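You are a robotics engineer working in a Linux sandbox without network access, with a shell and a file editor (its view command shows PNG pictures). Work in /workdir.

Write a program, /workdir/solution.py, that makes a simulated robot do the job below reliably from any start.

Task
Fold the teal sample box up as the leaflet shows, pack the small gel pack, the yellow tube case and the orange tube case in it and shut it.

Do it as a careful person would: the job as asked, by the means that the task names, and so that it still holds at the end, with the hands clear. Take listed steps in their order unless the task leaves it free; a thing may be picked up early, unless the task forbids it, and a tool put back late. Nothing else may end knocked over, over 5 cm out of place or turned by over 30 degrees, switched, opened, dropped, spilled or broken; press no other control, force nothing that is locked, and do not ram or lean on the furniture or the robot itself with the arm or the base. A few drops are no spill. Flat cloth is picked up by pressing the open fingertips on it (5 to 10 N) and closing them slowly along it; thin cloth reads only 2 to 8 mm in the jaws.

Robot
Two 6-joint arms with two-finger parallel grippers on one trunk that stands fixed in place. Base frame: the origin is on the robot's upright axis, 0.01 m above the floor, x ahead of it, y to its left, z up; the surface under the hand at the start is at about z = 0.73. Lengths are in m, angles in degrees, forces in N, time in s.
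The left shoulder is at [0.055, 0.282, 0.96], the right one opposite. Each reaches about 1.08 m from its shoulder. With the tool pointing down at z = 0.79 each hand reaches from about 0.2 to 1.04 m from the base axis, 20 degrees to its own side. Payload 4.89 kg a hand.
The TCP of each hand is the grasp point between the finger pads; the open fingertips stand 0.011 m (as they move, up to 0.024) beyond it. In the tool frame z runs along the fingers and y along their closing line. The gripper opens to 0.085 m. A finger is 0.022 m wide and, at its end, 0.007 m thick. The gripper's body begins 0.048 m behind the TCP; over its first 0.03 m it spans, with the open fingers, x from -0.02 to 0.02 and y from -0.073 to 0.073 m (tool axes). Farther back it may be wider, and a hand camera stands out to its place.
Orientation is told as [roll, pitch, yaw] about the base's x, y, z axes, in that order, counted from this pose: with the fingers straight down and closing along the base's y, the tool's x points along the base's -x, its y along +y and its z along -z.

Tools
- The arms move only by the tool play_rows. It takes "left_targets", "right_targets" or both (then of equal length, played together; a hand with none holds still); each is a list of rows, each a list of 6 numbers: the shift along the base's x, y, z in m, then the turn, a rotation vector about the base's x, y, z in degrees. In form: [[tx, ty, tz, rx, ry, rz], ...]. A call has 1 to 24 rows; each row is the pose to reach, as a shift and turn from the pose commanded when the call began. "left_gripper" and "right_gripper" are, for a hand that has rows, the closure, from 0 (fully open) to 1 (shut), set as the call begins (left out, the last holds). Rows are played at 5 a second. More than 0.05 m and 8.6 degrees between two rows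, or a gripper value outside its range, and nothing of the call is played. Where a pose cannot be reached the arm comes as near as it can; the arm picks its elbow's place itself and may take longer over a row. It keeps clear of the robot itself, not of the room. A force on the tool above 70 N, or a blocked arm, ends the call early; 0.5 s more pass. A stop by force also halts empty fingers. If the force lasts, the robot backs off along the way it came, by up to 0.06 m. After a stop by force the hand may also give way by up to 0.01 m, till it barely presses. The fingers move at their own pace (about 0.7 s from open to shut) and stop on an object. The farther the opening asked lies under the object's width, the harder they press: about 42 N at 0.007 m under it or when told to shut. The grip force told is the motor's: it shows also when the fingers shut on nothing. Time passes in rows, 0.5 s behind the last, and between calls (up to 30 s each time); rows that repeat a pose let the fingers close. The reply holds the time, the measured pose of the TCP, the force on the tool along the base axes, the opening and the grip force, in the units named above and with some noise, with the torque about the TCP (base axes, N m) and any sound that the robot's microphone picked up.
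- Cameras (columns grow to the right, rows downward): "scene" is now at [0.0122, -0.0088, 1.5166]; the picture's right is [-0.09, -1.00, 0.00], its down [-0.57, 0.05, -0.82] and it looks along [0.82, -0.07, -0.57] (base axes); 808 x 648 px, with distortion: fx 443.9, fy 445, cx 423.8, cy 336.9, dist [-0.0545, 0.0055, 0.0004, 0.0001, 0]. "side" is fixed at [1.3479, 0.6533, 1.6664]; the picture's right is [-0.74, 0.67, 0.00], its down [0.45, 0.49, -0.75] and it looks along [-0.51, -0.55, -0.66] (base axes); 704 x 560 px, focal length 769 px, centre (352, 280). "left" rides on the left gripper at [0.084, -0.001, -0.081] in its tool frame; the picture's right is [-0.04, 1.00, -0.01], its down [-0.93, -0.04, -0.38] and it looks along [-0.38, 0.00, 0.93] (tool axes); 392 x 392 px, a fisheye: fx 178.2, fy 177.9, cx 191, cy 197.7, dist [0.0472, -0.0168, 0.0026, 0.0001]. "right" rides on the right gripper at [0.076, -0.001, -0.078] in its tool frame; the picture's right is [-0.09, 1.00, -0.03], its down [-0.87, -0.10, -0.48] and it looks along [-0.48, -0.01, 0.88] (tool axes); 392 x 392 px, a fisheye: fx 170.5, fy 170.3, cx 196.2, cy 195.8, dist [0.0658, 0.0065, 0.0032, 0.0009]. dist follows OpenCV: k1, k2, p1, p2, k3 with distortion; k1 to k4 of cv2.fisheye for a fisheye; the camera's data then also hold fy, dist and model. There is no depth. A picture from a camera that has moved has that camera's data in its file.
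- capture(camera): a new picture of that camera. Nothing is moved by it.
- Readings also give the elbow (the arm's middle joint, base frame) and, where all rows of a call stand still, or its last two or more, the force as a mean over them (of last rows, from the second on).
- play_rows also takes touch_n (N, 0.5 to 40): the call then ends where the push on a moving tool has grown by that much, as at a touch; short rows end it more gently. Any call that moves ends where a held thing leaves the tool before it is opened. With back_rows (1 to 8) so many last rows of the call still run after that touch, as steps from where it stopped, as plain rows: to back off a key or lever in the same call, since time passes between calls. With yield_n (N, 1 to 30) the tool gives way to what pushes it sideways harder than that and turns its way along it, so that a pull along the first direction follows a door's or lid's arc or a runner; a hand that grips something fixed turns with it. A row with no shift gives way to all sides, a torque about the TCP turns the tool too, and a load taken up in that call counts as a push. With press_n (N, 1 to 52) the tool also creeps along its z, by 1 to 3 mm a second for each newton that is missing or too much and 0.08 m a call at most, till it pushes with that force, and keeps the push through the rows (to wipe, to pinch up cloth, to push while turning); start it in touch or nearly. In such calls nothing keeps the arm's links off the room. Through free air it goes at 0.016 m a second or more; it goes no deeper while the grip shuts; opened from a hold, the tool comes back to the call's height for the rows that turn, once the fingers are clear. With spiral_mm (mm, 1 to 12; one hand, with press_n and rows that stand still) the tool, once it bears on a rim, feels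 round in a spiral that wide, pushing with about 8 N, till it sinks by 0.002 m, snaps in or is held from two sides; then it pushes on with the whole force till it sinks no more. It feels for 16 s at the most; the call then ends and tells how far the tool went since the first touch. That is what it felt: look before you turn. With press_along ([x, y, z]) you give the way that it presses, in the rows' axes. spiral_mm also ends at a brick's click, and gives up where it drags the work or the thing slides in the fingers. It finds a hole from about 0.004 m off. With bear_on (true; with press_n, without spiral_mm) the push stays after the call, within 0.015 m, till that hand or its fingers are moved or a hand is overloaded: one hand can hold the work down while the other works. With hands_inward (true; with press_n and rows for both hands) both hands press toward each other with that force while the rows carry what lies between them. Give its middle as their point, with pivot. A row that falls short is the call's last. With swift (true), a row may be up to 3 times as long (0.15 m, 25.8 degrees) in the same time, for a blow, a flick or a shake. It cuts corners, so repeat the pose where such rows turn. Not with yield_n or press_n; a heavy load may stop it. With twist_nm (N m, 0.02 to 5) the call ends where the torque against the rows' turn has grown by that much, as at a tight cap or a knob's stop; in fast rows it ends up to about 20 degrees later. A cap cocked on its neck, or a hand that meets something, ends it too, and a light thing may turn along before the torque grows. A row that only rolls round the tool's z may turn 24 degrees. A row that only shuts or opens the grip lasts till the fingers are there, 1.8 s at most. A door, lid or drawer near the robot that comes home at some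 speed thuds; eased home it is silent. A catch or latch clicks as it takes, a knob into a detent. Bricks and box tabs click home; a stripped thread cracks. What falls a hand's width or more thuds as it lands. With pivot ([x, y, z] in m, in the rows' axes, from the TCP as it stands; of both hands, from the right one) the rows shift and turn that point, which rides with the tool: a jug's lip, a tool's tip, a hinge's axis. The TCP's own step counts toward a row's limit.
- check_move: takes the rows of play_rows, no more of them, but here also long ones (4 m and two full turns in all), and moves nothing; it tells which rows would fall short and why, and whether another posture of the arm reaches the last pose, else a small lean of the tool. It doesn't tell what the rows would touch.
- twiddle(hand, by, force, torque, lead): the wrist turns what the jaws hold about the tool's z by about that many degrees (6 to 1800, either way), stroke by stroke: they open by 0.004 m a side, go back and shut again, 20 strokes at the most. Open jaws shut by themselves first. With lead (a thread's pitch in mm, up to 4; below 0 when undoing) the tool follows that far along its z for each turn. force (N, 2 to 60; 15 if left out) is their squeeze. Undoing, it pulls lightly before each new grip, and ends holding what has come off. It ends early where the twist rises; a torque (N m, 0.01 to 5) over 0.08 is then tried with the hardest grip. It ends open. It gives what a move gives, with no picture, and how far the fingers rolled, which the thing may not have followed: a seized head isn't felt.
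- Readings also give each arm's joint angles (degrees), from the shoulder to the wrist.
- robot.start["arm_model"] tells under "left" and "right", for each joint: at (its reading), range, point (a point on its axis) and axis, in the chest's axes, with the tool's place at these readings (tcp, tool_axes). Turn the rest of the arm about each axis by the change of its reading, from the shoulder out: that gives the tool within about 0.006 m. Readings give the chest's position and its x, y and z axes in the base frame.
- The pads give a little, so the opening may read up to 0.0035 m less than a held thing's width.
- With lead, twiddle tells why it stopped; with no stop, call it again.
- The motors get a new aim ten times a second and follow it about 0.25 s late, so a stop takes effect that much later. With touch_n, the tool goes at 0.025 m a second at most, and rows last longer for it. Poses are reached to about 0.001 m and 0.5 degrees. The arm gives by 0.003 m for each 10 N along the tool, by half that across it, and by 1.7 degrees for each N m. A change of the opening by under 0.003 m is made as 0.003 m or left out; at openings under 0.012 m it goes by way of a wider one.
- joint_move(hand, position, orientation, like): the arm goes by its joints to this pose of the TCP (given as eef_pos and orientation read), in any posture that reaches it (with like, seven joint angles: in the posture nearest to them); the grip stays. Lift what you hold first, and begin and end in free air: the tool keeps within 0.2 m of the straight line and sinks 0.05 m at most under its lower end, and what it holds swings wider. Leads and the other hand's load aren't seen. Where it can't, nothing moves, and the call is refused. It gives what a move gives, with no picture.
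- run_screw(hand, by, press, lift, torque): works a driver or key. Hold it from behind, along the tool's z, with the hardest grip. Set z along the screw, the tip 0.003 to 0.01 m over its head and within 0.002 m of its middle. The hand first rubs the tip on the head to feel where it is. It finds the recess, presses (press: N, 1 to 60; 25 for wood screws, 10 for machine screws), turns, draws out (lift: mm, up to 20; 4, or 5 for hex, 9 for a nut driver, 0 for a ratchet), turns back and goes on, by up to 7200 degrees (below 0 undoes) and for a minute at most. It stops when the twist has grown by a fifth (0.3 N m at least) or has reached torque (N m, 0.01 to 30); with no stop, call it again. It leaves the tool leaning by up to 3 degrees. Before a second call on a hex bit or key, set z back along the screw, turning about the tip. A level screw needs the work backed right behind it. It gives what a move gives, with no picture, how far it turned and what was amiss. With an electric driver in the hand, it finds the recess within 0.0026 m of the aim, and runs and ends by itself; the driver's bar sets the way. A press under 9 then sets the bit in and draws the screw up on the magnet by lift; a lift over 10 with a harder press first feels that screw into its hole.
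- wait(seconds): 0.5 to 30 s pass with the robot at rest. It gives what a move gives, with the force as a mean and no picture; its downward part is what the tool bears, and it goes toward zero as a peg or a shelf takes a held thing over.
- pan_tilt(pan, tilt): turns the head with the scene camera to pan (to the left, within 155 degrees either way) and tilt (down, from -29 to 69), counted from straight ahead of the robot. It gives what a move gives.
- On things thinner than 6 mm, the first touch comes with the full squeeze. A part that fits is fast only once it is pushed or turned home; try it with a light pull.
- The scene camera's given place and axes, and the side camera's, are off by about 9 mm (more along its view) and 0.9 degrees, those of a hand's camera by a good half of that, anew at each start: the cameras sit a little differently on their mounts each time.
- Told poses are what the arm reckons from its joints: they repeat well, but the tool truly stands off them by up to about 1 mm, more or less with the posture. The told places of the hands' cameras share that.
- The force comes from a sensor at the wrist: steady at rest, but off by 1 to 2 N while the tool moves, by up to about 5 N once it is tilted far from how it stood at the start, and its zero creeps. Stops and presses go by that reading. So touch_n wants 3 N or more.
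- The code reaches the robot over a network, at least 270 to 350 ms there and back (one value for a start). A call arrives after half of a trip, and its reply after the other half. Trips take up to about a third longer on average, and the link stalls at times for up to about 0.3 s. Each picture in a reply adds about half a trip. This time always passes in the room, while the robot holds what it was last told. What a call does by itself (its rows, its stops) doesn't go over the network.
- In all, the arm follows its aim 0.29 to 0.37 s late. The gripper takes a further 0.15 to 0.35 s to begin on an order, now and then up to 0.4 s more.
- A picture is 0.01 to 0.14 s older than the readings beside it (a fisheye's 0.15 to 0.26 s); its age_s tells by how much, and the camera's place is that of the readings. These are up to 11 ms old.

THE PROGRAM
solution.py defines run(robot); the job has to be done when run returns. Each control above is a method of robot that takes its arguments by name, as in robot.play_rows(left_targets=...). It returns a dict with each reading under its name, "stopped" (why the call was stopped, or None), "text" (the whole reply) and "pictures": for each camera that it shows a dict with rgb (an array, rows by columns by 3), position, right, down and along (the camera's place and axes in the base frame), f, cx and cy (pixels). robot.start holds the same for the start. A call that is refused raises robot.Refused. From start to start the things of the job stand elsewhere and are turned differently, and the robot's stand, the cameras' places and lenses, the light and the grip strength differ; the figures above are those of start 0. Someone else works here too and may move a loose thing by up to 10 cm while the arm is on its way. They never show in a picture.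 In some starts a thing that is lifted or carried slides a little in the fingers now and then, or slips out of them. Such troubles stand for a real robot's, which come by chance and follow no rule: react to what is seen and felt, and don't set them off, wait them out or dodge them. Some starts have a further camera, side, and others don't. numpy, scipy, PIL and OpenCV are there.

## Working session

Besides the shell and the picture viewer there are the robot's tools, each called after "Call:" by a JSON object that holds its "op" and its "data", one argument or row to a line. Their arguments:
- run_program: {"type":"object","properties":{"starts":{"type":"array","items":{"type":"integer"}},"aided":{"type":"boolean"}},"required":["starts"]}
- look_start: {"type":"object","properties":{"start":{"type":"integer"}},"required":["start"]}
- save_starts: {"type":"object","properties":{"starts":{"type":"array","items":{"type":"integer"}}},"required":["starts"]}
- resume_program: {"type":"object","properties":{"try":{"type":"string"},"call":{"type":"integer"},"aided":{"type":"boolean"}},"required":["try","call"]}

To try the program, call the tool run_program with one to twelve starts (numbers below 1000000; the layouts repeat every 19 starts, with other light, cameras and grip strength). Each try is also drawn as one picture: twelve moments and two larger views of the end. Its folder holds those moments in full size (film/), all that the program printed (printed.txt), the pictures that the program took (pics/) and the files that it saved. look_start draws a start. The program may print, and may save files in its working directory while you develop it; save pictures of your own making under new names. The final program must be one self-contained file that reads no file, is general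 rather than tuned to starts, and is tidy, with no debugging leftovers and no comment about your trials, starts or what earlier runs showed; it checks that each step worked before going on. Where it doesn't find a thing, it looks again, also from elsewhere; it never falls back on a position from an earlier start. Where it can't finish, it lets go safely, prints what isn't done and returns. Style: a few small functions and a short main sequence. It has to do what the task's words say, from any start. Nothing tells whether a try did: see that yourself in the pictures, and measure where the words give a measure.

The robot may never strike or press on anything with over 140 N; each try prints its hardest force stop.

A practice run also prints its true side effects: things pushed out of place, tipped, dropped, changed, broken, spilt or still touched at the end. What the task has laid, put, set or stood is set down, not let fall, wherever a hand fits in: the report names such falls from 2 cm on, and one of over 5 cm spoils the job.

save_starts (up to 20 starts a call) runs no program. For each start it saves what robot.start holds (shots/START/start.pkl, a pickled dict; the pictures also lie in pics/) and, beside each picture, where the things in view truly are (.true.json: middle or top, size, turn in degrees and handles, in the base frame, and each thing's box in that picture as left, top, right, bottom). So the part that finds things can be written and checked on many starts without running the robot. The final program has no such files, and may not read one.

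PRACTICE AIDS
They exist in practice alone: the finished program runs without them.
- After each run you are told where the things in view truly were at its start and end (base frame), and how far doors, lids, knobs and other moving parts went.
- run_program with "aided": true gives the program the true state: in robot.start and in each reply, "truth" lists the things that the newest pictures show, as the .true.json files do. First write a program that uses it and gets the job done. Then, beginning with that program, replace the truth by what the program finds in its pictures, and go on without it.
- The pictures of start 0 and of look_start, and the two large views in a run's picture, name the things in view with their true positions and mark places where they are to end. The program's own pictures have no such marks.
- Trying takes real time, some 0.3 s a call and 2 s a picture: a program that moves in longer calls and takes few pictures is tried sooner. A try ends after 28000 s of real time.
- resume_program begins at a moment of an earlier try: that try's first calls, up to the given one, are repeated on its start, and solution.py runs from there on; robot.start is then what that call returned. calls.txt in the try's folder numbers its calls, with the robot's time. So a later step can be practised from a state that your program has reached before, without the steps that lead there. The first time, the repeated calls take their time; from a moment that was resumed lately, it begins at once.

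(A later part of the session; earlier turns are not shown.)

```bash
cd /workdir && cat mk.sh && cat src/a_motion.py && cat src/d_fold.py
```

```text
#!/bin/bash
# mk.sh [extra.py [RUN TIME]] : dev build; mk.sh final : clean build
cd /workdir
if [ "$1" = final ]; then cat src/[a-z]_*.py > solution.py; else
(cat src/[a-z]_*.py; python3 dev/state.py $2 $3; cat src/dev.py; [ -f "$1" ] && cat $1) > solution.py; fi
python3 -m py_compile solution.py; date
"""Folds the teal sample box, packs the gel pack and both tube cases in it and shuts it.

Lengths are in mm. Most places are given in the box's frame: u toward the lid, v to the left and
z up from the table. s is 1 for the left hand or side and -1 for the right one.
"""
from collections import namedtuple
from itertools import product

import cv2
import numpy as np
from scipy.ndimage import binary_fill_holes, binary_opening, map_coordinates
from scipy.optimize import least_squares
from scipy.spatial.transform import Rotation

HANDS = {1: "left", -1: "right"}
FINGER_END = np.array([11, 7.5, 24])  # a corner of the shut fingers' end, from the TCP
X, Y, Z = np.eye(3)
norm = np.linalg.norm


class Trouble(Exception):
    """A step has not worked."""


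def check(worked, fault):
    if not worked:
        raise Trouble(fault)


def vec(*numbers):
    return np.array(numbers, float)


def cs(degrees):
    """Cosine and sine."""
    return vec(np.cos(np.radians(degrees)), np.sin(np.radians(degrees)))


def turn(axis, degrees):
    return Rotation.from_rotvec(np.radians(degrees) * np.asarray(axis, float)).as_matrix()


class Frame:
    """A place and a turn on the table."""

    def __init__(self, origin, yaw):
        self.origin, self.yaw, self.axes = vec(*origin), yaw, turn(Z, yaw)

    def world(self, points):
        return self.origin + np.asarray(points, float) @ self.axes.T

    def local(self, points):
        return (points - self.origin) @ self.axes

    def moved(self, u, v, spin):
        return Frame(self.world((u, v, 0)), self.yaw + spin)


# ---------------------------------------------------------------- moving

def tool(yaw=0, left=0, away=0):
    """Fingers down, turned by yaw; then the wrist leans to the left and toward the lid."""
    return turn(X, -left) @ turn(Y, away) @ turn(Z, yaw) @ np.diag([-1.0, 1.0, -1.0])


def stance(s, lean=0, away=0):
    """The hand with its camera, and its lean, to its own side."""
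    return turn(Y, away) @ tool(-90 * s, lean * s)


def from_shoulder(s, place):
    """The level way to a place from the axis about which the arm swings."""
    return (place - vec(60, 420 * s, 0)) * (1, 1, 0)


class Arms:
    """The robot, where its hands are aimed, and what is known of the box and the cameras."""

    def __init__(self, robot):
        self.robot, self.reply, self.clicks = robot, robot.start, 0
        self.aim = {s: self.measured(s) for s in HANDS}
        self.box = self.home = Frame((700, 0, 735), 0)  # the middle of the work area, till the box is found
        self.mounts = {camera: np.zeros(6) for camera in ("scene", "left", "right")}

    def read(self, s, what):
        return np.array(self.reply[f"{HANDS[s]}_{what}"], float)

    def measured(self, s):
        angles = Rotation.from_euler("xyz", self.read(s, "orientation"), degrees=True)
        return 1000 * self.read(s, "eef_pos"), angles.as_matrix() @ tool()

    def force(self, s):
        return self.read(s, "ft_force") @ self.box.axes

    def pose(self, point, R, toward=0 * Z, frame=None):
        """The TCP's pose that puts the fingers' end, or its edge toward some side, on a point of the box's frame."""
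        frame = frame or self.box
        offset = FINGER_END * (*np.sign(np.round(toward @ R, 6))[:2], 1)
        return frame.world(point - R @ offset), frame.axes @ R

    def rows(self, s, poses, step):
        out, (p0, R0) = [], self.aim[s]
        for p, R, *own_step in poses:
            spin = Rotation.from_matrix(R @ R0.T).as_rotvec(degrees=True)
            n = int(max(norm(p - p0) / min(own_step + [step]), norm(spin) / 8.4)) + 1
            out += [(p0 + (p - p0) * k / n, turn(spin, k / n) @ R0) for k in range(1, n + 1)]
            p0, R0 = p, R
        return out

    def move(self, ways, step=45, opening=None, rest=0, **options):
        """Leads hands through poses (place, turn and, if slower, mm a row). True if it was stopped."""
        ways = {s: self.rows(s, poses or [self.aim[s]], step) for s, poses in ways.items()}
        count = max(map(len, ways.values())) + rest
        for first in range(0, count, 24):
            call = dict(options)
            for s, way in ways.items():
                (p0, R0), part = self.aim[s], (way + way[-1:] * count)[first:min(first + 24, count)]
                call[HANDS[s] + "_targets"] = [
                    np.r_[(p - p0) / 1000, Rotation.from_matrix(R @ R0.T).as_rotvec(degrees=True)].tolist()
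                    for p, R in part]
                if opening is not None and first == 0:
                    call[HANDS[s] + "_gripper"] = float(np.clip(1 - opening / 85, 0, 1))
                self.aim[s] = part[-1]
            self.reply = self.robot.play_rows(**call)
            self.clicks += self.reply["text"].count("click")
            short = "out of reach" in self.reply["text"]
            if short or self.reply["stopped"]:
                self.aim.update({s: self.measured(s) for s in ways})
                check(not short, "a place is out of reach")
                check("passed its limit" not in self.reply["text"], "a hand has run into something")
                return True
        return False

    def wait(self, seconds):
        self.reply = self.robot.wait(seconds=seconds)

    def felt(self, s, poses):
        """Leads a hand through poses and tells how the force on it, taken at rest, has changed."""
        self.wait(0.8)
        before = self.force(s)
        self.move({s: poses})
        self.wait(0.8)
        return self.force(s) - before

    def grip(self, s, opening):
        """Opens or shuts a hand where it is and tells the opening that it comes to."""
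        self.move({s: []}, opening=opening, rest=3)
        return 1000 * self.read(s, "width")

    def bear(self, s, pose, newtons):
        """Sets the shut fingers down at a pose and leaves them pressing there, by the arm's own give."""
        p, R = pose
        out = from_shoulder(s, p)
        aim = p - newtons * (0.11 * out / norm(out) + 0.47 * Z)
        self.move({s: [(p + 60 * Z, R), (p + 9 * Z, R, 25), (p, R, 5), (aim, R, 7)]})
        check(self.force(s)[2] > 0.4 * newtons, "the fingers have not come to bear on the box")

    def rise(self, s, height=75):
        """Eases a hand off what it presses on and takes it straight up."""
        p, R = self.measured(s)[0], self.aim[s][1]
        self.move({s: [(p, R, 9), (vec(*p[:2], max(p[2], self.box.origin[2] + height + FINGER_END[2])), R, 30)]})


# ---------------------------------------------------------------- folding

def aside(A, s, u=0):
    """The pose in which a hand waits, above and beside the box."""
    return A.pose((u, 160 * s, 100), stance(s))


def look_from_aside(A, s, outline):
    A.move({s: [aside(A, s)]}, rest=2)
    look(A, outline)


def too_far(A, s, u, v):
    """By how much a wrist over this place would be beyond easy reach; v counts toward the hand's own side."""
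    return norm(from_shoulder(s, A.home.world((u, s * v, 0)))) - 885


def far_hand(A):
    """The hand that best reaches behind the lid."""
    return min(HANDS, key=lambda s: too_far(A, s, 285, 150))


def hold(A, s, u, v, newtons=45):
    """Presses the card onto the table."""
    A.bear(s, A.pose((u, s * v, 3), stance(s, 24), -Z), newtons)


def fold_plane(A, s, hinge, out, lean=0):
    """Poses with the edge of the fingers that faces a crease so far out from it and so high."""
    R = stance(s, 0, -lean) if out[1] else tool(0, s * lean)
    return lambda far, z: A.pose(vec(*hinge, z - 1.5 * out[0]) + far * out, R, -out - Z)


def lift_edge(A, s, at, length):
    """Slides the fingers against a flat panel's cut edge and takes it up. Tells how far off the edge was met."""
    edge, r, off = at(length, 0)[0], length - 7, 0
    for _ in range(6):
        check(off > -20, "a panel's edge is not where it was seen")
        A.move({s: [at(length + 8, 75), (*at(length + 8, 8), 25), (*at(length + 8, -2), 5)]})
        for _ in range(3):
            A.move({s: [at(off + r, -2)]}, step=4)
            expected, off = off, (A.measured(s)[0] - edge) @ (at(length + 1, 0)[0] - edge)
            if off > expected - 2:
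                break
        heights = [z for z in (2, 6, 12, 20, 28, 45, 60) if z < 0.8 * r] + [0.85 * r]
        A.move({s: [at(off + np.sqrt(r * r - z * z), z) for z in heights]})
        if norm(A.felt(s, [at(off + r, 0.7 * length), at(off + length + 5, length / 2)])) > 1.8:
            return off + 1
    raise Trouble("a panel does not come up")


def crease(A, s, plane, length, end, dwell=2):
    """Raises a panel and bends it on to the angle end, from which it springs back by about half."""
    def push(angles):
        r = length - 9.5
        return [at(length * c + 1.5 * n, length * n - 9.5) if c > 0.01 else at(r * c + 1.5 * n, 1.5 + r * n - 1.5 * c)
                for c, n in map(cs, angles)]

    off = lift_edge(A, s, plane, length)
    at = lambda far, z: plane(far + off, z)
    A.move({s: [at(length + 5, length / 6)] + push((25, 40, 55, 70, *np.linspace(90, end, 6)))}, rest=dwell)
    check(norm(A.felt(s, push(np.linspace(end, 0.55 * end, 5)) + [at(35, 35)])) > 1.5, "a panel has not been folded")
    A.move({s: [at(35, 75)]})


def fold_ear(A, s, way):
    """Turns a side's back ear (way 1) in square, or its front ear (-1) so that it will lean on the front wall."""
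    def push(angles):
        for angle in angles:
            c, n = cs(angle)
            off, z = 1.5 + 11 * abs(c) + 9 * abs(n), np.interp(angle, (40, 100, 130, 170), (10, 24, 24, 12))
            yield at(58 + r * c + off * n, 95 - r * n + off * c, z, np.interp(angle, (50, 90), (18, 0)))

    back = np.clip(too_far(A, s, 105 * way, 50) / 5, 0, 14)
    at = lambda u, v, z, lean=0: A.pose((way * u, s * v, z), stance(s, lean, -back))
    r, end = (34, 165) if way > 0 else (38, 125)
    for _ in range(3):
        look_from_aside(A, s, ENDS)
        A.move({s: [at(58 + r, 135, 65, 18), at(58 + r, 135, 10, 18), *push(range(-10, 91, 20))]}, step=30)
        A.move({s: list(push(np.linspace(90, end, 5)))}, step=15, rest=3)
        A.move({s: [at(25, 58, 25), at(25, 62, 70), at(66 - 6 * way, 68, 66)]}, step=35)
        top_edge = A.felt(s, [(*at(66 - 6 * way, 68, 40), 5)])[2]
        A.rise(s)
        if top_edge > 2.2:
            return
    raise Trouble("an ear does not turn in")


def fold_sides(A, s):
    """Raises both sides and turns their four ears in; hand s is left holding the box down."""
    for holder, v in ((s, 15), (-s, 42)):
        hold(A, holder, 0, v)
        A.rise(-holder)
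        look_from_aside(A, -holder, ENDS)
        crease(A, -holder, fold_plane(A, -holder, (0, -91.5 * holder), -holder * Y), 45, 158, dwell=28)
    for way in (-1, 1):
        fold_ear(A, s, way)
    hold(A, s, 40, 15)
    A.rise(-s)
    for way in (-1, 1):
        fold_ear(A, -s, way)


def front_point(wall, roll, r):
    """A point on the inner wall's outer face, r from its crease, for angles of the front wall and of its roll."""
    along = lambda angle: vec(-cs(angle)[0], cs(angle)[1])
    return (vec(-61.5, 1.5) + 45 * along(wall) + 7 * along(wall + roll / 2)
            + r * along(wall + roll) + 1.5 * along(wall + roll - 90))


def pinch_side(A, s):
    """Takes a side between the fingers, which stands it upright and holds the box."""
    at = lambda v, z: A.pose((15, s * v, z), tool(180))
    A.rise(s)
    A.move({s: [at(60, 80), at(97, 65), (*at(97, 8), 25)]}, opening=40)
    A.move({s: [at(91.5, 6)]}, step=3, opening=0, rest=4)
    check(0.001 < A.read(s, "width") < 0.007, "the side is not in the fingers")


def front_is_up(A, u):
    """True if the head camera sees the table under the front wall as far in as u."""
    return View(A, "scene").sees(teal, A.box.world([(u, v, 3) for v in range(-72, 73, 8)])).mean() < 0.25


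def lift_front(A, s):
    """Bends the front wall up far enough for the fingers to get under it."""
    look_from_aside(A, s, ENDS)
    for _ in range(4):
        lift_edge(A, s, fold_plane(A, s, (-61.5, 0), -X), 95)
        if front_is_up(A, -142):
            return
    raise Trouble("the front wall does not come up")


def roll_front(A, s):
    """Hand s raises the front wall and rolls it over the ears, while the other hand keeps a side upright."""
    push = lambda u, z, away=-8, face=X: A.pose((u, 11 * s, z - 2), stance(s, 10, away), face - Z)
    raising = lambda *angles: [push(*front_point(a, min(15, 2 * a - 30), 44) - (0, 19)) for a in angles]
    A.move({s: [push(-165, 45), (*push(-165, 9), 20)] + raising(17, 25, 35, 45, 55, 65, 75, 85)}, rest=3)
    A.move({s: raising(70, 55, 40)})
    check(front_is_up(A, -118), "the front wall has not been raised")
    pinch_side(A, -s)
    A.move({s: raising(55, 70, 85)})
    A.move({s: [push(*front_point(90, roll, 26)) for roll in (35, 55, 75, 90)]}, step=4)
    A.move({s: [push(*p, -X) for p in ((-32.5, 48, 0), (-31, 42, 5), (-31.5, 35, 10), (-34, 28, 15))]}, step=3)


def leave_side(A, s):
    """Lets go of the side and goes round to the front, with the fingers open."""
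    A.grip(s, 20)
    A.move({s: [A.pose((15, 91.5 * s, 58), tool(180, 8 * s))]})
    A.move({s: [A.pose((0, 160 * s, 80), tool(-150 * s, 12 * s)), A.pose((-90, 160 * s, 80), stance(s)),
                A.pose((-130, 90 * s, 70), tool(-20 * s, 0, -22))]}, opening=50)


def lock_front(A, s):
    """Hand s pushes the inner wall upright against the other hand, then presses its tabs into the floor's slots."""
    inside = lambda u, z, away=22: A.pose((u, 10 * s, z), stance(s, 22, away), -X - Z)
    outside = lambda u, z: A.pose((u, 5 * s, z), tool(0, 0, -30), X)
    A.clicks = 0
    A.move({s: [inside(u, z, 8) for u, z in ((-33, 20), (-36, 11), (-37, 5), (-37, -2))]}, step=3)
    leave_side(A, -s)
    for far, newtons in ((76, 20), (84, 30), (90, 40)):
        A.move({-s: [outside(-100, 40), (*outside(-72, 20), 12), (*outside(-61, 20), 4)]})
        A.move({s: [inside(-42, 4), inside(-66, 7), inside(-far, 7)]}, step=3, rest=2)
        A.move({s: [inside(-42, 8)]}, step=8, rest=2)
        A.move({s: [inside(-38, 75)], -s: [outside(-125, 40)]})
        A.bear(s, A.pose((-54, 10 * s, 48), stance(s, 22), -Z), newtons)
        A.rise(s)
        if A.clicks >= 2:
            return A.rise(-s, 90)
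        A.move({s: [inside(-25, 75), (*inside(-25, 4), 20)]})
    raise Trouble("the inner wall's tabs do not click home")


def round_front_wall(A, s, z, tipped=0):
    """The pose with a finger on each face of the finished front wall, the tray tipped up by an angle."""
    hinge = vec(61.5, 0, 1.5)
    return A.pose(hinge + turn(Y, tipped) @ (vec(-58, 0, z) - hinge), stance(s, 22, tipped))


def take_tray(A, s, tipped=0):
    A.move({s: [round_front_wall(A, s, 80, tipped), (*round_front_wall(A, s, 19, tipped), 25)]}, opening=36)
    check(7.5 < A.grip(s, 6) < 13, "the front wall is not in the fingers")


def put_tray(A, s, nearer):
    """Slides the tray till it stands so much nearer than the flat box lay, and lets go of it."""
    A.box = A.home.moved(-nearer, 0, 0)
    A.move({s: [round_front_wall(A, s, 21)]}, step=15)
    A.grip(s, 30)
    A.rise(s)
    A.grip(s, 0)


def fold_back_wall(A, s):
    """With the lid held down, hand s tips the tray up about the back wall's crease and lets it back to rest."""
    at = lambda angle, r: A.pose((61.5 - r * cs(angle)[0], 5 * s, 1.5 + r * cs(angle)[1]), tool(0, 24 * s), X - Z)
    for r in (123.5, 122, 120.5):
        A.move({s: [at(28, 160)]}, rest=4)
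        look(A, tray_outline)
        way = [(*at(15, 136), 20), (*at(16, r), 4)] + [at(angle, r) for angle in (16, 18, 22, *range(29, 102, 8))]
        tipped = norm(A.felt(s, way)) > 3
        A.move({s: [at(angle, r + 2) for angle in range(95, 46, -8)] + [at(47, 165)]})
        if tipped:
            return A.move({s: [aside(A, s, -40)]})
    raise Trouble("the back wall does not fold")


def fold_lid(A, s):
    """Folds the back wall, the wings so far that they stay square, and the flap less, so that it will grip."""
    wing = lambda hand: crease(A, hand, fold_plane(A, hand, (172, 87 * hand), hand * Y, 15), 36, 185)
    hold(A, -s, 168, 21)
    fold_back_wall(A, s)
    wing(s)
    crease(A, s, fold_plane(A, s, (220, 21 * s), X, 28), 36, 110)
    hold(A, s, 172, 45)
    A.rise(-s)
    wing(-s)
    take_tray(A, -s, tipped=35)
    A.rise(s)
    A.move({s: [aside(A, s, 100)]})
    A.move({-s: [round_front_wall(A, -s, 21, tipped) for tipped in range(30, -1, -6)]})


def fold_box(A):
    home = A.home
    s = 1 if home.yaw > np.degrees(np.arctan2(home.origin[1], home.origin[0])) else -1  # its wrist can turn right round
    fold_sides(A, s)
    lift_front(A, -s)
    roll_front(A, -s)
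    lock_front(A, -s)
    A.move({hand: [aside(A, hand, -40)] for hand in HANDS}, opening=0, rest=2)
    look(A, tray_outline)
    s = far_hand(A)
    take_tray(A, s)
    put_tray(A, s, np.clip(max(too_far(A, s, 285, 150), too_far(A, -s, 165, 116)), 85, 125))
    fold_lid(A, s)
    put_tray(A, -s, np.clip(too_far(A, s, 205, 135), 65, 100))
```

```bash
cd /workdir && cat src/e_pack.py src/f_shut.py src/g_main.py src/dev.py
```

```text
# ---------------------------------------------------------------- packing

def over(A, frame, height):
    """The pose that grips a thing lying at a frame, raised by a height."""
    return A.pose((0, 0, 5 + height), tool(), frame=frame)


def sightings(A, name, camera):
    """What a camera takes for this thing between the table's front edge and the leaflet."""
    seen = spot(View(A, camera), name, A.box.origin, 480)
    return [thing for thing in seen if abs(thing.frame.origin[0] - A.home.origin[0]) < 255]


def look_closely(A, s, name, thing):
    """The thing as a hand's camera shows it; as expected, if glare hides all but a part of it there; else None."""
    view = View(A, HANDS[s])
    patch = thing.frame.world(list(product(range(-42, 43, 3), range(-21, 22, 3), [TOP])))
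    expected = thing if view.sees(THINGS[name], patch).mean() > 0.06 else None
    return next(iter(spot(view, name, thing.frame.origin, 180)), expected)


def follow(A, s, name, thing):
    """Takes a hand over a thing, again if it turns out to lie elsewhere. None if it is not there."""
    for _ in range(4):
        middle = A.box.yaw - 40 * s
        thing = thing._replace(frame=Frame(thing.frame.origin, middle + (thing.frame.yaw - middle + 90) % 180 - 90))
        p, R = over(A, thing.frame, 90)
        if norm(p - A.aim[s][0]) < 10 and A.read(s, "width") > 0.08:
            return thing
        A.move({s: [(p, R)]}, opening=85, rest=3)
        thing = look_closely(A, s, name, thing)
        if not thing:
            break
    return None


def find(A, name):
    """Looks for a thing, from other places too if need be, and takes the nearer hand over it."""
    for place in ((480, 400), (640, 330), (450, 180)):
        park(A, *place)
        for camera in A.mounts:
            for guess in sightings(A, name, camera)[:1]:
                s = 1 if A.box.local(guess.frame.origin)[1] > 0 else -1
                thing = follow(A, s, name, guess)
                if thing:
                    return s, thing
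                park(A, *place)
    raise Trouble(f"the {name} is not found")


def holding(A, s):
    return A.read(s, "grasp_force") > 1 and A.read(s, "width") > 0.012


def grasp(A, s, thing):
    """Goes down round a thing and shuts the fingers just far enough to hold it. True if they do."""
    A.move({s: [over(A, thing.frame, 50)]}, opening=thing.width + 10, rest=2)
    if not A.move({s: [over(A, thing.frame, 0)]}, touch_n=5):
        for opening in np.arange(thing.width - 5, 12, -3.5):
            A.grip(s, opening)
            if A.read(s, "grasp_force") > 3.5:
                return True
    return False


def set_down(A, s, place):
    """Lowers what a hand holds till it lies at a place. False if the hand has lost it."""
    if holding(A, s) and not A.move({s: [over(A, place, 8)]}, touch_n=5):
        A.move({s: [over(A, place, -0.5)]}, step=2, touch_n=4)
    return holding(A, s)


def release(A, s, width):
    A.grip(s, width)
    A.rise(s, 95)


def corners(thing):
    return thing.frame.world([(a * thing.length / 2, b * thing.width / 2, 0) for a, b in product((1, -1), repeat=2)])


def make_room(A):
    """Moves things aside that lie where the fingers have to come down beside the flat box."""
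    places = A.box.world([(u, s * v, 0) for s in HANDS for u, v in ((-96, 135), (0, 156), (60, 140), (92, 140))])

    def in_the_way(thing, shift=0 * Y, margin=16):
        gaps = abs(thing.frame.local(places - shift))[:, :2] - (thing.length / 2, thing.width / 2)
        return (gaps < margin).all(1).any()

    park(A)
    for name in THINGS:
        for _ in range(3):
            if not any(map(in_the_way, sightings(A, name, "scene")[:1])):
                break
            s, thing = find(A, name)
            shift = next(d for d in np.outer(range(0, 200, 5), s * A.box.axes[:, 1]) if not in_the_way(thing, d, 26))
            if grasp(A, s, thing):
                place = Frame(thing.frame.origin + shift, thing.frame.yaw)
                A.move({s: [over(A, thing.frame, 8), over(A, place, 8)]}, step=10)
                set_down(A, s, place)
            release(A, s, thing.width + 10)
            park(A)


def carry_in(A, s, thing, place):
    """Brings a gripped thing round the raised lid and sets it down in the tray. False if it slips out on the way."""
    u, v, _ = A.box.local(thing.frame.origin)
    v = 185 * s if abs(v) > 95 else v
    way = thing.frame, A.box.moved(u, v, thing.frame.yaw - A.box.yaw), A.box.moved(5, v, 0)
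    if A.move({s: [over(A, frame, 62) for frame in way] + [over(A, place(), 59)]}, step=25, rest=2):
        return False
    look(A, tray_outline)
    return not A.move({s: [over(A, place(), 59)]}, step=25) and set_down(A, s, place())


def pack_one(A, name, lane):
    """Lays a thing lengthwise in the tray, at the v that lane gives for its width, and tells that width."""
    for _ in range(6):
        s, thing = find(A, name)
        place = lambda: Frame(A.box.world((5, lane(thing.width), 3)), A.box.yaw)
        done = grasp(A, s, thing) and carry_in(A, s, thing, place)
        release(A, s, thing.width + 4)
        A.grip(s, 85)
        look(A, tray_outline)
        laid = done and look_closely(A, s, name, thing._replace(frame=place()))
        if laid and (abs(place().local(corners(laid))[:, :2]) < (52, thing.width / 2 + 6)).all():
            return thing.width
    raise Trouble(f"the {name} does not come to lie in the box")


def pack(A):
    """One thing goes to each side, clear of the wings' way, and the last one between them."""
    first, second, third = THINGS
    left = pack_one(A, first, lambda width: 76 - width / 2)
    right = pack_one(A, second, lambda width: width / 2 - 76)
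    pack_one(A, third, lambda width: (right - left) / 2)


# ---------------------------------------------------------------- shutting

def lid_point(lid, r, flap=0, down=0):
    """A point on the outer face, r along the lid and then down the flap, with the back wall upright."""
    along = lambda angle: vec(-cs(angle)[1], 0, cs(angle)[0])
    return vec(61.5, 0, 46.5) + r * along(lid) + down * along(lid + flap) + 1.5 * along(lid + flap - 90)


def on_lid(A, s, lid, r=45):
    """The pose that touches the lid at this angle, r from its crease."""
    away = np.interp(lid, (0, 30, 68, 90), (0, 22, 22, 0))
    return A.pose(lid_point(lid, r) + 22 * s * Y, tool(0, 25 * s, away), -X - Z)


def in_front(A, s, u, z):
    return A.pose((u, 8 * s, z), tool(0, 20 * s, -35), -X - Z)


def swing_lid(A, s):
    """Hand s brings the lid over till its wings are between the sides, while the other holds the tray down."""
    behind = lambda u, z: A.pose((u, 22 * s, z), tool(0, 25 * s, -5), -X - Z)
    A.move({s: [A.pose((120, 170 * s, 190), tool(0, 25 * s))], -s: [in_front(A, -s, -58, 110)]}, opening=0, rest=2)
    look(A, tray_outline)
    A.bear(-s, in_front(A, -s, -58.5, 48), 22)
    A.move({s: [behind(222, 165), (*behind(222, 45), 25)]})
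    A.move({s: [behind(61.5 + 160 * c, 160 * n - 30) for c, n in map(cs, (28, 36, 45, 55, 65, 75, 85, 90))]})
    A.move({s: [on_lid(A, s, lid, max(85 - lid, 45)) for lid in (10, 20, 30, 40, 48)]}, step=8, rest=2)
    check(norm(A.force(s)) < 15, "a wing has not gone inside")
    A.rise(-s, 65)
    A.move({-s: [in_front(A, -s, -110, 70)]})


def tuck_flap(A, s):
    """The other hand bends the flap in while hand s lowers the lid. True if it passes inside the front wall."""
    def on_flap(lid, flap, down):
        return A.pose(lid_point(lid, 113.5, flap, down) - 8 * s * Y, tool(0, -20 * s, -20), X - Z)

    A.move({-s: [in_front(A, -s, -110, 110)]})
    A.move({s: [on_lid(A, s, lid) for lid in (56, 65)]}, step=8)
    A.move({-s: [on_flap(62, 15, 26)] + [(*on_flap(62, flap, 26), 6) for flap in (35, 50)]})
    for press, *flap in ((66, 62, 65, 26), (68, 62, 80, 25), (69, 62, 95, 24), (70, 62, 108, 24), (70, 62, 120, 24),
                         (75, 67, 120, 24), (79, 71, 120, 24), (83, 74, 118, 23)):
        A.move({s: [on_lid(A, s, press)], -s: [on_flap(*flap)]})
    A.move({-s: [in_front(A, -s, -110, 70)]})
    A.move({s: [on_lid(A, s, lid) for lid in (86, 90, 94)]}, step=3, rest=5)
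    return norm(A.force(s)) < 8


def press_lid(A, s):
    """Presses the lid's front down level and lets go. True if it has not come up again after a while."""
    way = [on_lid(A, s, 82), on_lid(A, s, 84, 95)]
    A.move({s: way + [(*on_lid(A, s, 91, 95), 3)]}, step=15, rest=5)
    A.move({s: way[::-1]}, step=15)
    A.rise(s, 100)
    A.wait(4)
    return A.felt(s, [(*on_lid(A, s, 85), 6)])[2] < 2.3


def shut_box(A):
    s = far_hand(A)
    park(A)
    swing_lid(A, s)
    for _ in range(3):
        if tuck_flap(A, s) and press_lid(A, s):
            return
        A.move({s: [on_lid(A, s, lid) for lid in (85, 75, 65, 56, 48)]}, step=8)
    raise Trouble("the lid does not stay shut")


# ---------------------------------------------------------------- the job

def let_go(A):
    """Sets down what a hand still holds and opens the fingers."""
    for s in HANDS:
        if holding(A, s):
            A.move({s: [(A.aim[s][0] - 80 * Z, A.aim[s][1])]}, step=3, touch_n=4)
        if A.read(s, "width") > 0.001:
            A.grip(s, 1000 * A.read(s, "width") + 12)


def lift_hands(A):
    A.move({s: [(A.measured(s)[0] + 120 * Z, A.aim[s][1])] for s in HANDS}, step=20)


def attempt(A, step):
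    """Runs a step and tells whether it worked."""
    try:
        step(A)
    except (Trouble, A.robot.Refused) as trouble:
        print(f"Stopped in {step.__name__}: {trouble}.")
        return False
    return True


def run(robot):
    A = Arms(robot)
    to_do = [(survey, "finding the box"), (make_room, "making room"), (fold_box, "folding the box"),
             (pack, "packing it"), (shut_box, "shutting it")]
    while to_do and attempt(A, to_do[0][0]):
        to_do.pop(0)
    for step in (let_go, lift_hands, park):
        attempt(A, step)
    if to_do:
        print(f"Not done: {', '.join(name for _, name in to_do)}.")


# ---- development only
import inspect, json
LOG = open('log.txt', 'w'); AIMS = open('aims.txt', 'w')
def log(*a): print(*a, file=LOG, flush=True)
SHORT = {'left side':'LS','right side':'RS','left front ear':'LFE','right front ear':'RFE','left back ear':'LBE','right back ear':'RBE','front wall':'FW','wall top':'WT','inner wall':'IW','back wall':'BW','lid':'LID','left lid wing':'LW','right lid wing':'RW','lid flap':'FL'}
PTS = {('', 'centre'):(0,0),(' left side','pivot'):(0,91.5),(' right side','pivot'):(0,-91.5),(' front wall','pivot'):(-61.5,0),(' back wall','pivot'):(61.5,0)}
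LIDPTS = {(' lid','centre'):(163.4,0),(' lid','pivot'):(106.5,0),(' lid flap','pivot'):(220,0),(' left lid wing','pivot'):(163.4,87),(' right lid wing','pivot'):(163.4,-87)}
KNOWN = ('stops so far','time_s','left_','right_','chest','head pan','left joints','right joints')
def things(r): return {t['name']: t for t in r.get('truth', [])}
def true_frame(r, pts=PTS):
    th = things(r)
    ks = [k for k in pts if 'teal sample box' + k[0] in th]
    if len(ks) < 2: return None
    a = np.array([[*pts[k], 1.5] for k in ks]); b = 1000 * np.array([th['teal sample box' + k[0]][k[1]] for k in ks])
    P, Q = a - a.mean(0), b - b.mean(0)
    yaw = np.degrees(np.arctan2((P[:,0]*Q[:,1]-P[:,1]*Q[:,0]).sum(), (P[:,:2]*Q[:,:2]).sum()))
    return Frame(b.mean(0) - turn(Z, yaw) @ a.mean(0), yaw)
def fmt(v, d=1): return '(' + ' '.join('%.*f' % (d, x) for x in v) + ')'
PREV = {}; BOTH = ('lock_front',)
def caller():
    fs = [f for f in inspect.stack()[2:8] if not f.function.startswith(('_', '<'))]
    return '/'.join(f.function for f in fs[:2][::-1]) if fs[0].function in ('felt', 'grip', 'bear', 'rise', 'look') else fs[0].function
def show(A, note, hands):
    r = A.reply; th = things(r); b = th.get('teal sample box')
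    bs = '' if not b else 'box%s y%.0f t%.0f' % (fmt(A.box.local(1000 * np.array(b['centre'])), 0), (b['yaw'] + 180 - A.box.yaw) % 180 - 90, b['tilt'])
    bs = bs.replace('-0', '0')
    if PREV.get('bs') == bs: bs = ''
    elif bs: PREV['bs'] = bs
    now = {v: round(th['teal sample box ' + k]['now']) for k, v in SHORT.items() if 'teal sample box ' + k in th}
    ch = ' '.join('%s%d' % kv for kv in now.items() if abs(PREV.get(kv[0], 0) - kv[1]) > 1); PREV.update({k: v for k, v in now.items() if abs(PREV.get(k, 0) - v) > 1})
    def hand(s):
        p, R = A.measured(s); w = 1000 * A.read(s, 'width')
        return '%s%s F%s%s' % (HANDS[s][0].upper(), fmt(A.box.local(p + 24 * R[:, 2]), 0), fmt(A.force(s)), ' w%.1f g%.0f' % (w, A.read(s, 'grasp_force')) if w > 0.5 else '')
    log('%5.1f %s' % (r['time_s'], note), *map(hand, hands), bs, ch, *[l[:400 if 'reach' in l else 130].replace('the force on the tool changed by as much as was asked; the commanded pose now lies', 'touch') for l in r['text'].splitlines() if not l.startswith(KNOWN)])
def state(A):
    d = {k: v for k, v in vars(A).items() if isinstance(v, (int, float))}
    print(json.dumps([A.reply['time_s'], dict(d, aim=[x.tolist() for s in HANDS for x in A.aim[s][:2]], box=[A.box.origin.tolist(), float(A.box.yaw)], home=[A.home.origin.tolist(), float(A.home.yaw)], mounts={k: v.tolist() for k, v in A.mounts.items()})]), file=AIMS, flush=True)
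_move, _felt, _fit, _spot, _init = Arms.move, Arms.felt, fit_box, spot, Arms.__init__
def _m(A, ways, *a, **k):
    try: return _move(A, ways, *a, **k)
    finally: show(A, caller(), [s for s in HANDS if s in ways or caller() in BOTH]); state(A)
def _f(A, *a):
    f = _felt(A, *a); log('      felt', fmt(f, 2)); return f
def _b(A, views, outline, widths, cameras=()):
    last = A.box; ok = _fit(A, views, outline, widths, cameras)
    T = true_frame(A.reply, PTS if outline is tray_outline else {**PTS, **LIDPTS}); c = (0, 0, 0)
    def stat(v):
        points, normals, rays = edge_rays(v, A.box, outline, 5); eye, axes = v.eye()
        eye, rays = A.box.local(eye), rays @ axes.T @ A.box.axes
        good = abs(((eye + rays * (points - eye)[:, 2:] / rays[:, 2:] - points) * normals).sum(1)) < 2
        return '%.0f+%.0f/%d' % (*(normals[good, :2] ** 2).sum(0), len(points))
    log('      fit', ok, *map(stat, views), 'moved', fmt([*(last.local(A.box.world(c)) - c)[:2], A.box.yaw - last.yaw]), 'ERR ' + fmt([*(T.local(A.box.world(c)) - c), A.box.yaw - T.yaw]) if T else '', *[fmt(A.mounts[c]) for c in cameras])
    if False and not cameras and (not ok or T and norm((T.local(A.box.world(c)) - c)[:2]) > 3):
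        A.box = Frame((*T.origin[:2], last.origin[2]), T.yaw) if T else last; ok = True; log('      OVERRIDE')
    state(A)
    return ok
def _s(view, name, *a):
    f = _spot(view, name, *a); t = things(CUR[0].reply).get(name)
    log('      spot', view.camera, name[:3], *['%s y%.0f %.0fx%.1f' % (fmt(CUR[0].box.local(q.frame.origin)[:2], 0), (q.frame.yaw - CUR[0].box.yaw + 90) % 180 - 90, q.length, q.width) for q in f],
        'ERR ' + fmt(f[0].frame.local(1000 * np.array(t['centre']))) + (' y%.1f %s' % ((t['yaw'] - f[0].frame.yaw + 45) % 90 - 45, fmt(1000 * np.array(t['size']), 0)) if 'yaw' in t else '') if t and f else '')
    return f
_up = front_is_up
def front_is_up(A, u):
    v = View(A, "scene")
    log('      up', u, fmt([v.sees(teal, A.box.world([(u + d, y, 3) for y in range(-72, 73, 8)])).mean() for d in (-10, 0, 5, 10, 15, 20, 30)], 2)); return _up(A, u)
CUR = []
def _i(A, robot):
    _init(A, robot); CUR[:] = [A]
    if STATE:
        v = [np.array(x) for x in STATE['aim']]
        vars(A).update(STATE); A.home = Frame(*STATE['home'])
        A.aim, A.box, A.mounts = {1: (v[0], v[1]), -1: (v[2], v[3])}, Frame(*STATE['box']), {k: np.array(x) for k, x in STATE['mounts'].items()}
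Arms.move, Arms.felt, fit_box, spot, Arms.__init__ = _m, _f, _b, _s, _i
```

```bash
cd /workdir && cat src/b_vision.py src/c_look.py
```

```text
# ---------------------------------------------------------------- seeing

# Colours are told by g, the logarithm of green over red, by b, that of blue over green, and by the green's strength.
THINGS = {
    "small gel pack": lambda g, b, light: (0.05 + 0.2 * g < b) & (b < 3 * g) & (g + b > 0.26),
    "yellow tube case": lambda g, b, light: (np.maximum(b / 2, -0.3) < g) & (g < -b / 5) & (b < -0.1 - 16 / light),
    "orange tube case": lambda g, b, light: (g < np.clip(b / 1.8, -0.36, -0.15)) & (b < 0) & (light > 60),
}
TOP = 19  # about how high these things are
BLUR = 0.8  # how far a colour seems to reach beyond its thing
MOUNT_ERROR = {"scene": (9, 0.9), "left": (5, 0.5), "right": (5, 0.5)}
Thing = namedtuple("Thing", "frame length width")


def teal(g, b, light):
    return (abs(b) < 0.36 * g) * np.clip((g - 0.1) / 0.3, 0, 1)


def edge_points(*lines):
    """Points and outward normals along lines (u, v, u, v, z) that have the card on their right."""
    points, normals = [], []
    for u0, v0, u1, v1, z in lines:
        length = np.hypot(u1 - u0, v1 - v0)
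        n = int(length / 7) + 2
        points += list(np.linspace((u0, v0, z), (u1, v1, z), n))
        normals += [vec(v0 - v1, u1 - u0, 0) / length] * n
    return np.array(points), np.array(normals)


def flat_outline(*lines):
    """The outline of card that lies flat, from the lines of its left half; it is the same for any eye."""
    edges = edge_points(*[(*line, 3) for line in lines], *[(u1, -v1, u0, -v0, 3) for u0, v0, u1, v1 in lines])
    return lambda eye: edges


def tray_outline(eye):
    """The outline of the tray's three walls: the foot of those that face the eye, the top of the others."""
    left, right = [(91.3, 1.5) if s * eye[1] > 93 else (88.5, 46.5) for s in HANDS]
    return edge_points((-61.5, -84, -61.5, 84, 1.5 if eye[0] < -63 else 47),
                       (-50, left[0], 50, *left), (50, -right[0], -50, -right[0], right[1]))


LID_LINES = (160, 123, 195, 123), (202.3, 114, 209.5, 95), (226, 79, 250, 72), (256, 64, 256, 4)
FRONT_LINES = (-156.4, 4, -156.4, 28), (-156.4, 73, -156.4, 80), (-150, 87, -124, 88)
SIDE_LINES = (-116.3, 100, -116.3, 120), (-94, 135, -62, 135), (-54, 136.5, 54, 136.5), (64, 134.5, 88, 134.5)
ENDS = flat_outline(*LID_LINES, *FRONT_LINES)
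BLANK = flat_outline(*LID_LINES, *FRONT_LINES, *SIDE_LINES)


class View:
    """A picture without its colour cast, and the camera that took it."""

    def __init__(self, A, camera):
        self.camera, self.mounts = camera, A.mounts
        self.data = A.robot.capture(camera=camera)["pictures"][camera]
        rgb = np.asarray(self.data["rgb"], float) + 20
        tint, self.light = np.diff(np.log(rgb)), rgb[..., 1]
        grey = (norm(tint, axis=2) < 0.3) & (self.light > 90)
        self.tint = np.moveaxis(tint - np.median(tint[grey], axis=0), -1, 0)

    def eye(self):
        """The camera's place and axes, with the error of its mount taken out."""
        axes = np.column_stack([self.data[k] for k in ("right", "down", "along")])
        error = self.mounts[self.camera]
        return 1000 * vec(*self.data["position"]) + axes @ error[:3], axes @ turn(error[3:], 1)

    def sees(self, colour, points):
        """How surely, from 0 to 1, the picture shows this colour at points of the base frame."""
        c, (eye, axes) = self.data, self.eye()
        x, y, z = np.moveaxis((points - eye) @ axes, -1, 0)
        r = np.hypot(x, y) + 1e-9
        t, k = (np.arctan2(r, z), c["dist"]) if c["model"] == "fisheye" else (r / z, c["dist"][:2])
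        scale = t * np.polyval([*k[::-1], 1], t * t) / r
        pixels = c["fy"] * y * scale + c["cy"], c["f"] * x * scale + c["cx"]
        return map_coordinates(colour(*self.tint, self.light).astype(float), pixels, order=1)


def search_box(view, box, outline, reach, spin):
    """The place near box at which the outline has most teal inside it and least outside."""
    points, normals = (part[::2] for part in outline(box.local(view.eye()[0])))
    shifts = np.arange(-reach, reach + 1, 12)
    places = [box.moved(*step) for step in product(shifts, shifts, np.arange(-spin, spin + 1, 6))]
    card = view.sees(teal, np.array([place.world([points - 10 * normals, points + 10 * normals]) for place in places]))
    return places[np.argmax((card[:, 0] * (1 - card[:, 1])).sum(1))]


def edge_rays(view, box, outline, width):
    """Where the teal ends within width of the outline: the outline's points and normals, and rays to those ends."""
    eye, axes = view.eye()
    points, normals = outline(box.local(eye))
    card = view.sees(teal, box.world(points + np.linspace(-width, width, 33)[:, None, None] * normals))
    beyond = width * (2 * (card > 0.5).mean(0) - 1) - BLUR
    rays = box.world(points + normals * beyond[:, None]) - eye
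    clear = (card[:3].min(0) > 0.6) & (card[-3:].max(0) < 0.2) & (-rays[:, 2] > 0.5 * norm(rays, axis=1))
    return points[clear], normals[clear], rays[clear] @ axes


def fit_box(A, views, outline, widths, cameras=()):
    """Fits the box's place, and the mounts of these cameras, to the outline. True if the fit can be trusted."""
    def misses(x):
        A.box, out = first.moved(*x[:3]), []
        A.mounts.update({c: e * np.repeat(MOUNT_ERROR[c], 3) for c, e in zip(cameras, x[3:].reshape(-1, 6))})
        for view, (points, normals, rays) in zip(views, found):
            eye, axes = view.eye()
            eye, rays = A.box.local(eye), rays @ axes.T @ A.box.axes
            out += [((eye + rays * (points - eye)[:, 2:] / rays[:, 2:] - points) * normals).sum(1)]
        return np.concatenate(out + [x[:3] / 100, x[3:]])

    first, x = A.box, np.zeros(3 + 6 * len(cameras))
    seen = [search_box(view, first, outline, 120, 12) if cameras else first for view in views]
    for width in widths:
        found = [edge_rays(view, place, outline, width) for view, place in zip(views, seen)]
        x = least_squares(misses, x, loss="cauchy", f_scale=width / 5).x
        miss = misses(x)[:-len(x)]
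        seen = [A.box] * len(views)
    fitting = np.concatenate([normals for _, normals, _ in found])[abs(miss) < 2]
    enough = len(fitting) > 0.7 * len(miss) and (fitting[:, :2] ** 2).sum(0).min() > (54 if cameras else 12)
    return enough and all(abs(x[3:]) < 7)


def spot(view, name, near, reach):
    """The things of this one's colour, size and shape that lie within reach of a place, likeliest first."""
    steps = np.arange(-reach, reach, 1.5)
    grid = near + np.stack(np.broadcast_arrays(steps[:, None], steps, TOP), -1)
    mask = np.uint8(binary_opening(binary_fill_holes(view.sees(THINGS[name], grid) > 0.5), np.ones((5, 5))))
    count, labels = cv2.connectedComponents(cv2.dilate(mask, cv2.getStructuringElement(cv2.MORPH_ELLIPSE, (31, 31))))
    eye, found = view.eye()[0], []
    for label in range(1, count):
        top = cv2.convexHull(np.float32(grid[(labels == label) & (mask > 0), :2]))
        foot = np.float32(eye[:2] + (top - eye[:2]) * (eye[2] - near[2] - 2) / (eye[2] - near[2] - TOP))
        area, shape = cv2.intersectConvexConvex(top, foot)
        if area > 900:
            middle, sides, yaw = cv2.minAreaRect(shape)
            if 50 < max(sides) < 105 and 18 < min(sides) < 60 and area > 0.72 * np.prod(sides):
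                found += [Thing(Frame((*middle, near[2]), yaw + 90 * (sides[1] > sides[0])), max(sides), min(sides))]
    return sorted(found, key=lambda t: abs(t.length - 76) + abs(t.width - 38) + norm(t.frame.origin - near) / 15)


def park(A, x=480, y=400):
    """Takes both hands high and to the sides, out of the head camera's view of the table."""
    base = Frame((0, 0, 0), 0)
    A.move({s: [A.pose((x, y * s, 960), stance(s), frame=base)] for s in HANDS}, opening=0, rest=2)


def survey(A):
    """Finds the flat box, feels for the table's height and works out how the three cameras sit."""
    for tilt in (47, 52, 42):
        A.robot.pan_tilt(pan=0, tilt=tilt)
        park(A)
        A.mounts.update({camera: np.zeros(6) for camera in A.mounts})
        A.box = search_box(View(A, "scene"), Frame((700, 0, A.box.origin[2]), 0), BLANK, 264, 54)
        A.move({1: [A.pose((0, 0, 50), stance(1))]}, rest=1)
        if not A.move({1: [A.pose((0, 0, -21), stance(1))]}, step=3, touch_n=4):
            continue
        A.box.origin[2] = A.measured(1)[0][2] - FINGER_END[2] - 3
        A.rise(1)
        park(A)
        views = [View(A, "scene")]
        A.box = search_box(views[0], A.box, BLANK, 120, 30)
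        for yaw in (-90, 45):
            A.move({s: [A.pose((50, 145 * s, 150), tool(yaw * s))] for s in HANDS}, rest=3)
            views += [View(A, camera) for camera in HANDS.values()]
        if fit_box(A, views, BLANK, (25, 15, 9, 6, 5), list(A.mounts)):
            A.home = A.box
            return
    raise Trouble("the flat box is not found")


def look(A, outline):
    """Brings the box's place up to date."""
    for _ in range(2):
        last, views = A.box, [View(A, camera) for camera in A.mounts]
        if fit_box(A, views, outline, (16, 9, 5)):
            return
        A.box = search_box(views[0], last, outline, 132, 36)
        if fit_box(A, views, outline, (20, 12, 7, 5)):
            return
        A.box = last
    raise Trouble("the box is lost from sight")
```

```bash
cd /workdir && ls; ls -d */060_* */061_* 2>/dev/null; cat dev/margins.py
```

```text
__pycache__
dev
lg.sh
mk.sh
pics
runs
shots
solution.py
src
start0
tmp
runs/060_start100
runs/060_start101
runs/060_start102
runs/060_start103
runs/060_start104
runs/060_start105
runs/060_start106
runs/060_start107
runs/060_start108
runs/060_start109
runs/061_start103
"""margins.py PATTERN..: the signals of the checks and all retries in logged runs."""
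import glob,re,sys,numpy as np
S={}; U={}
for f in sorted(g for p in sys.argv[1:] for g in glob.glob('/workdir/runs/%s/log.txt'%p)):
    L=open(f).read().splitlines(); n={}
    for i,l in enumerate(L):
        w=l.split()
        if w[0]=='felt':
            F=np.array(re.findall(r'-?[\d.]+',l),float); k=L[i-1].split()[1].split('/')[0]; n[k]=n.get(k,0)+1
            S.setdefault(k,[]).append(F[2] if k in('fold_ear','press_lid') else np.linalg.norm(F))
        if w[0]=='up': U.setdefault(w[1],[]).append(np.array(re.findall(r'\d\.\d+',l),float))
        if len(w)>1 and w[1] in('pack_one/grip','lock_front/bear'): n[w[1]]=n.get(w[1],0)+1
    usual={'fold_ear':4,'lift_edge':7,'crease':5,'fold_back_wall':1,'press_lid':1,'pack_one/grip':3,'lock_front/bear':1}
    notes=[l.split()[1]+':'+('slip' if 'held thing left' in l else 'thud') for l in L if ('held thing left' in l and 'lock_front' not in l) or 'thud' in l]+['fitfail' for l in L if 'fit False' in l]
    print(f[14:-8],{k:v for k,v in n.items() if usual.get(k)!=v},*notes)
for k,v in S.items(): print(k,np.sort(v)[:6].round(1),'median %.1f max %.1f'%(np.median(v),max(v)))
for k,v in U.items(): print('up',k,'max',np.max(v,0))
```

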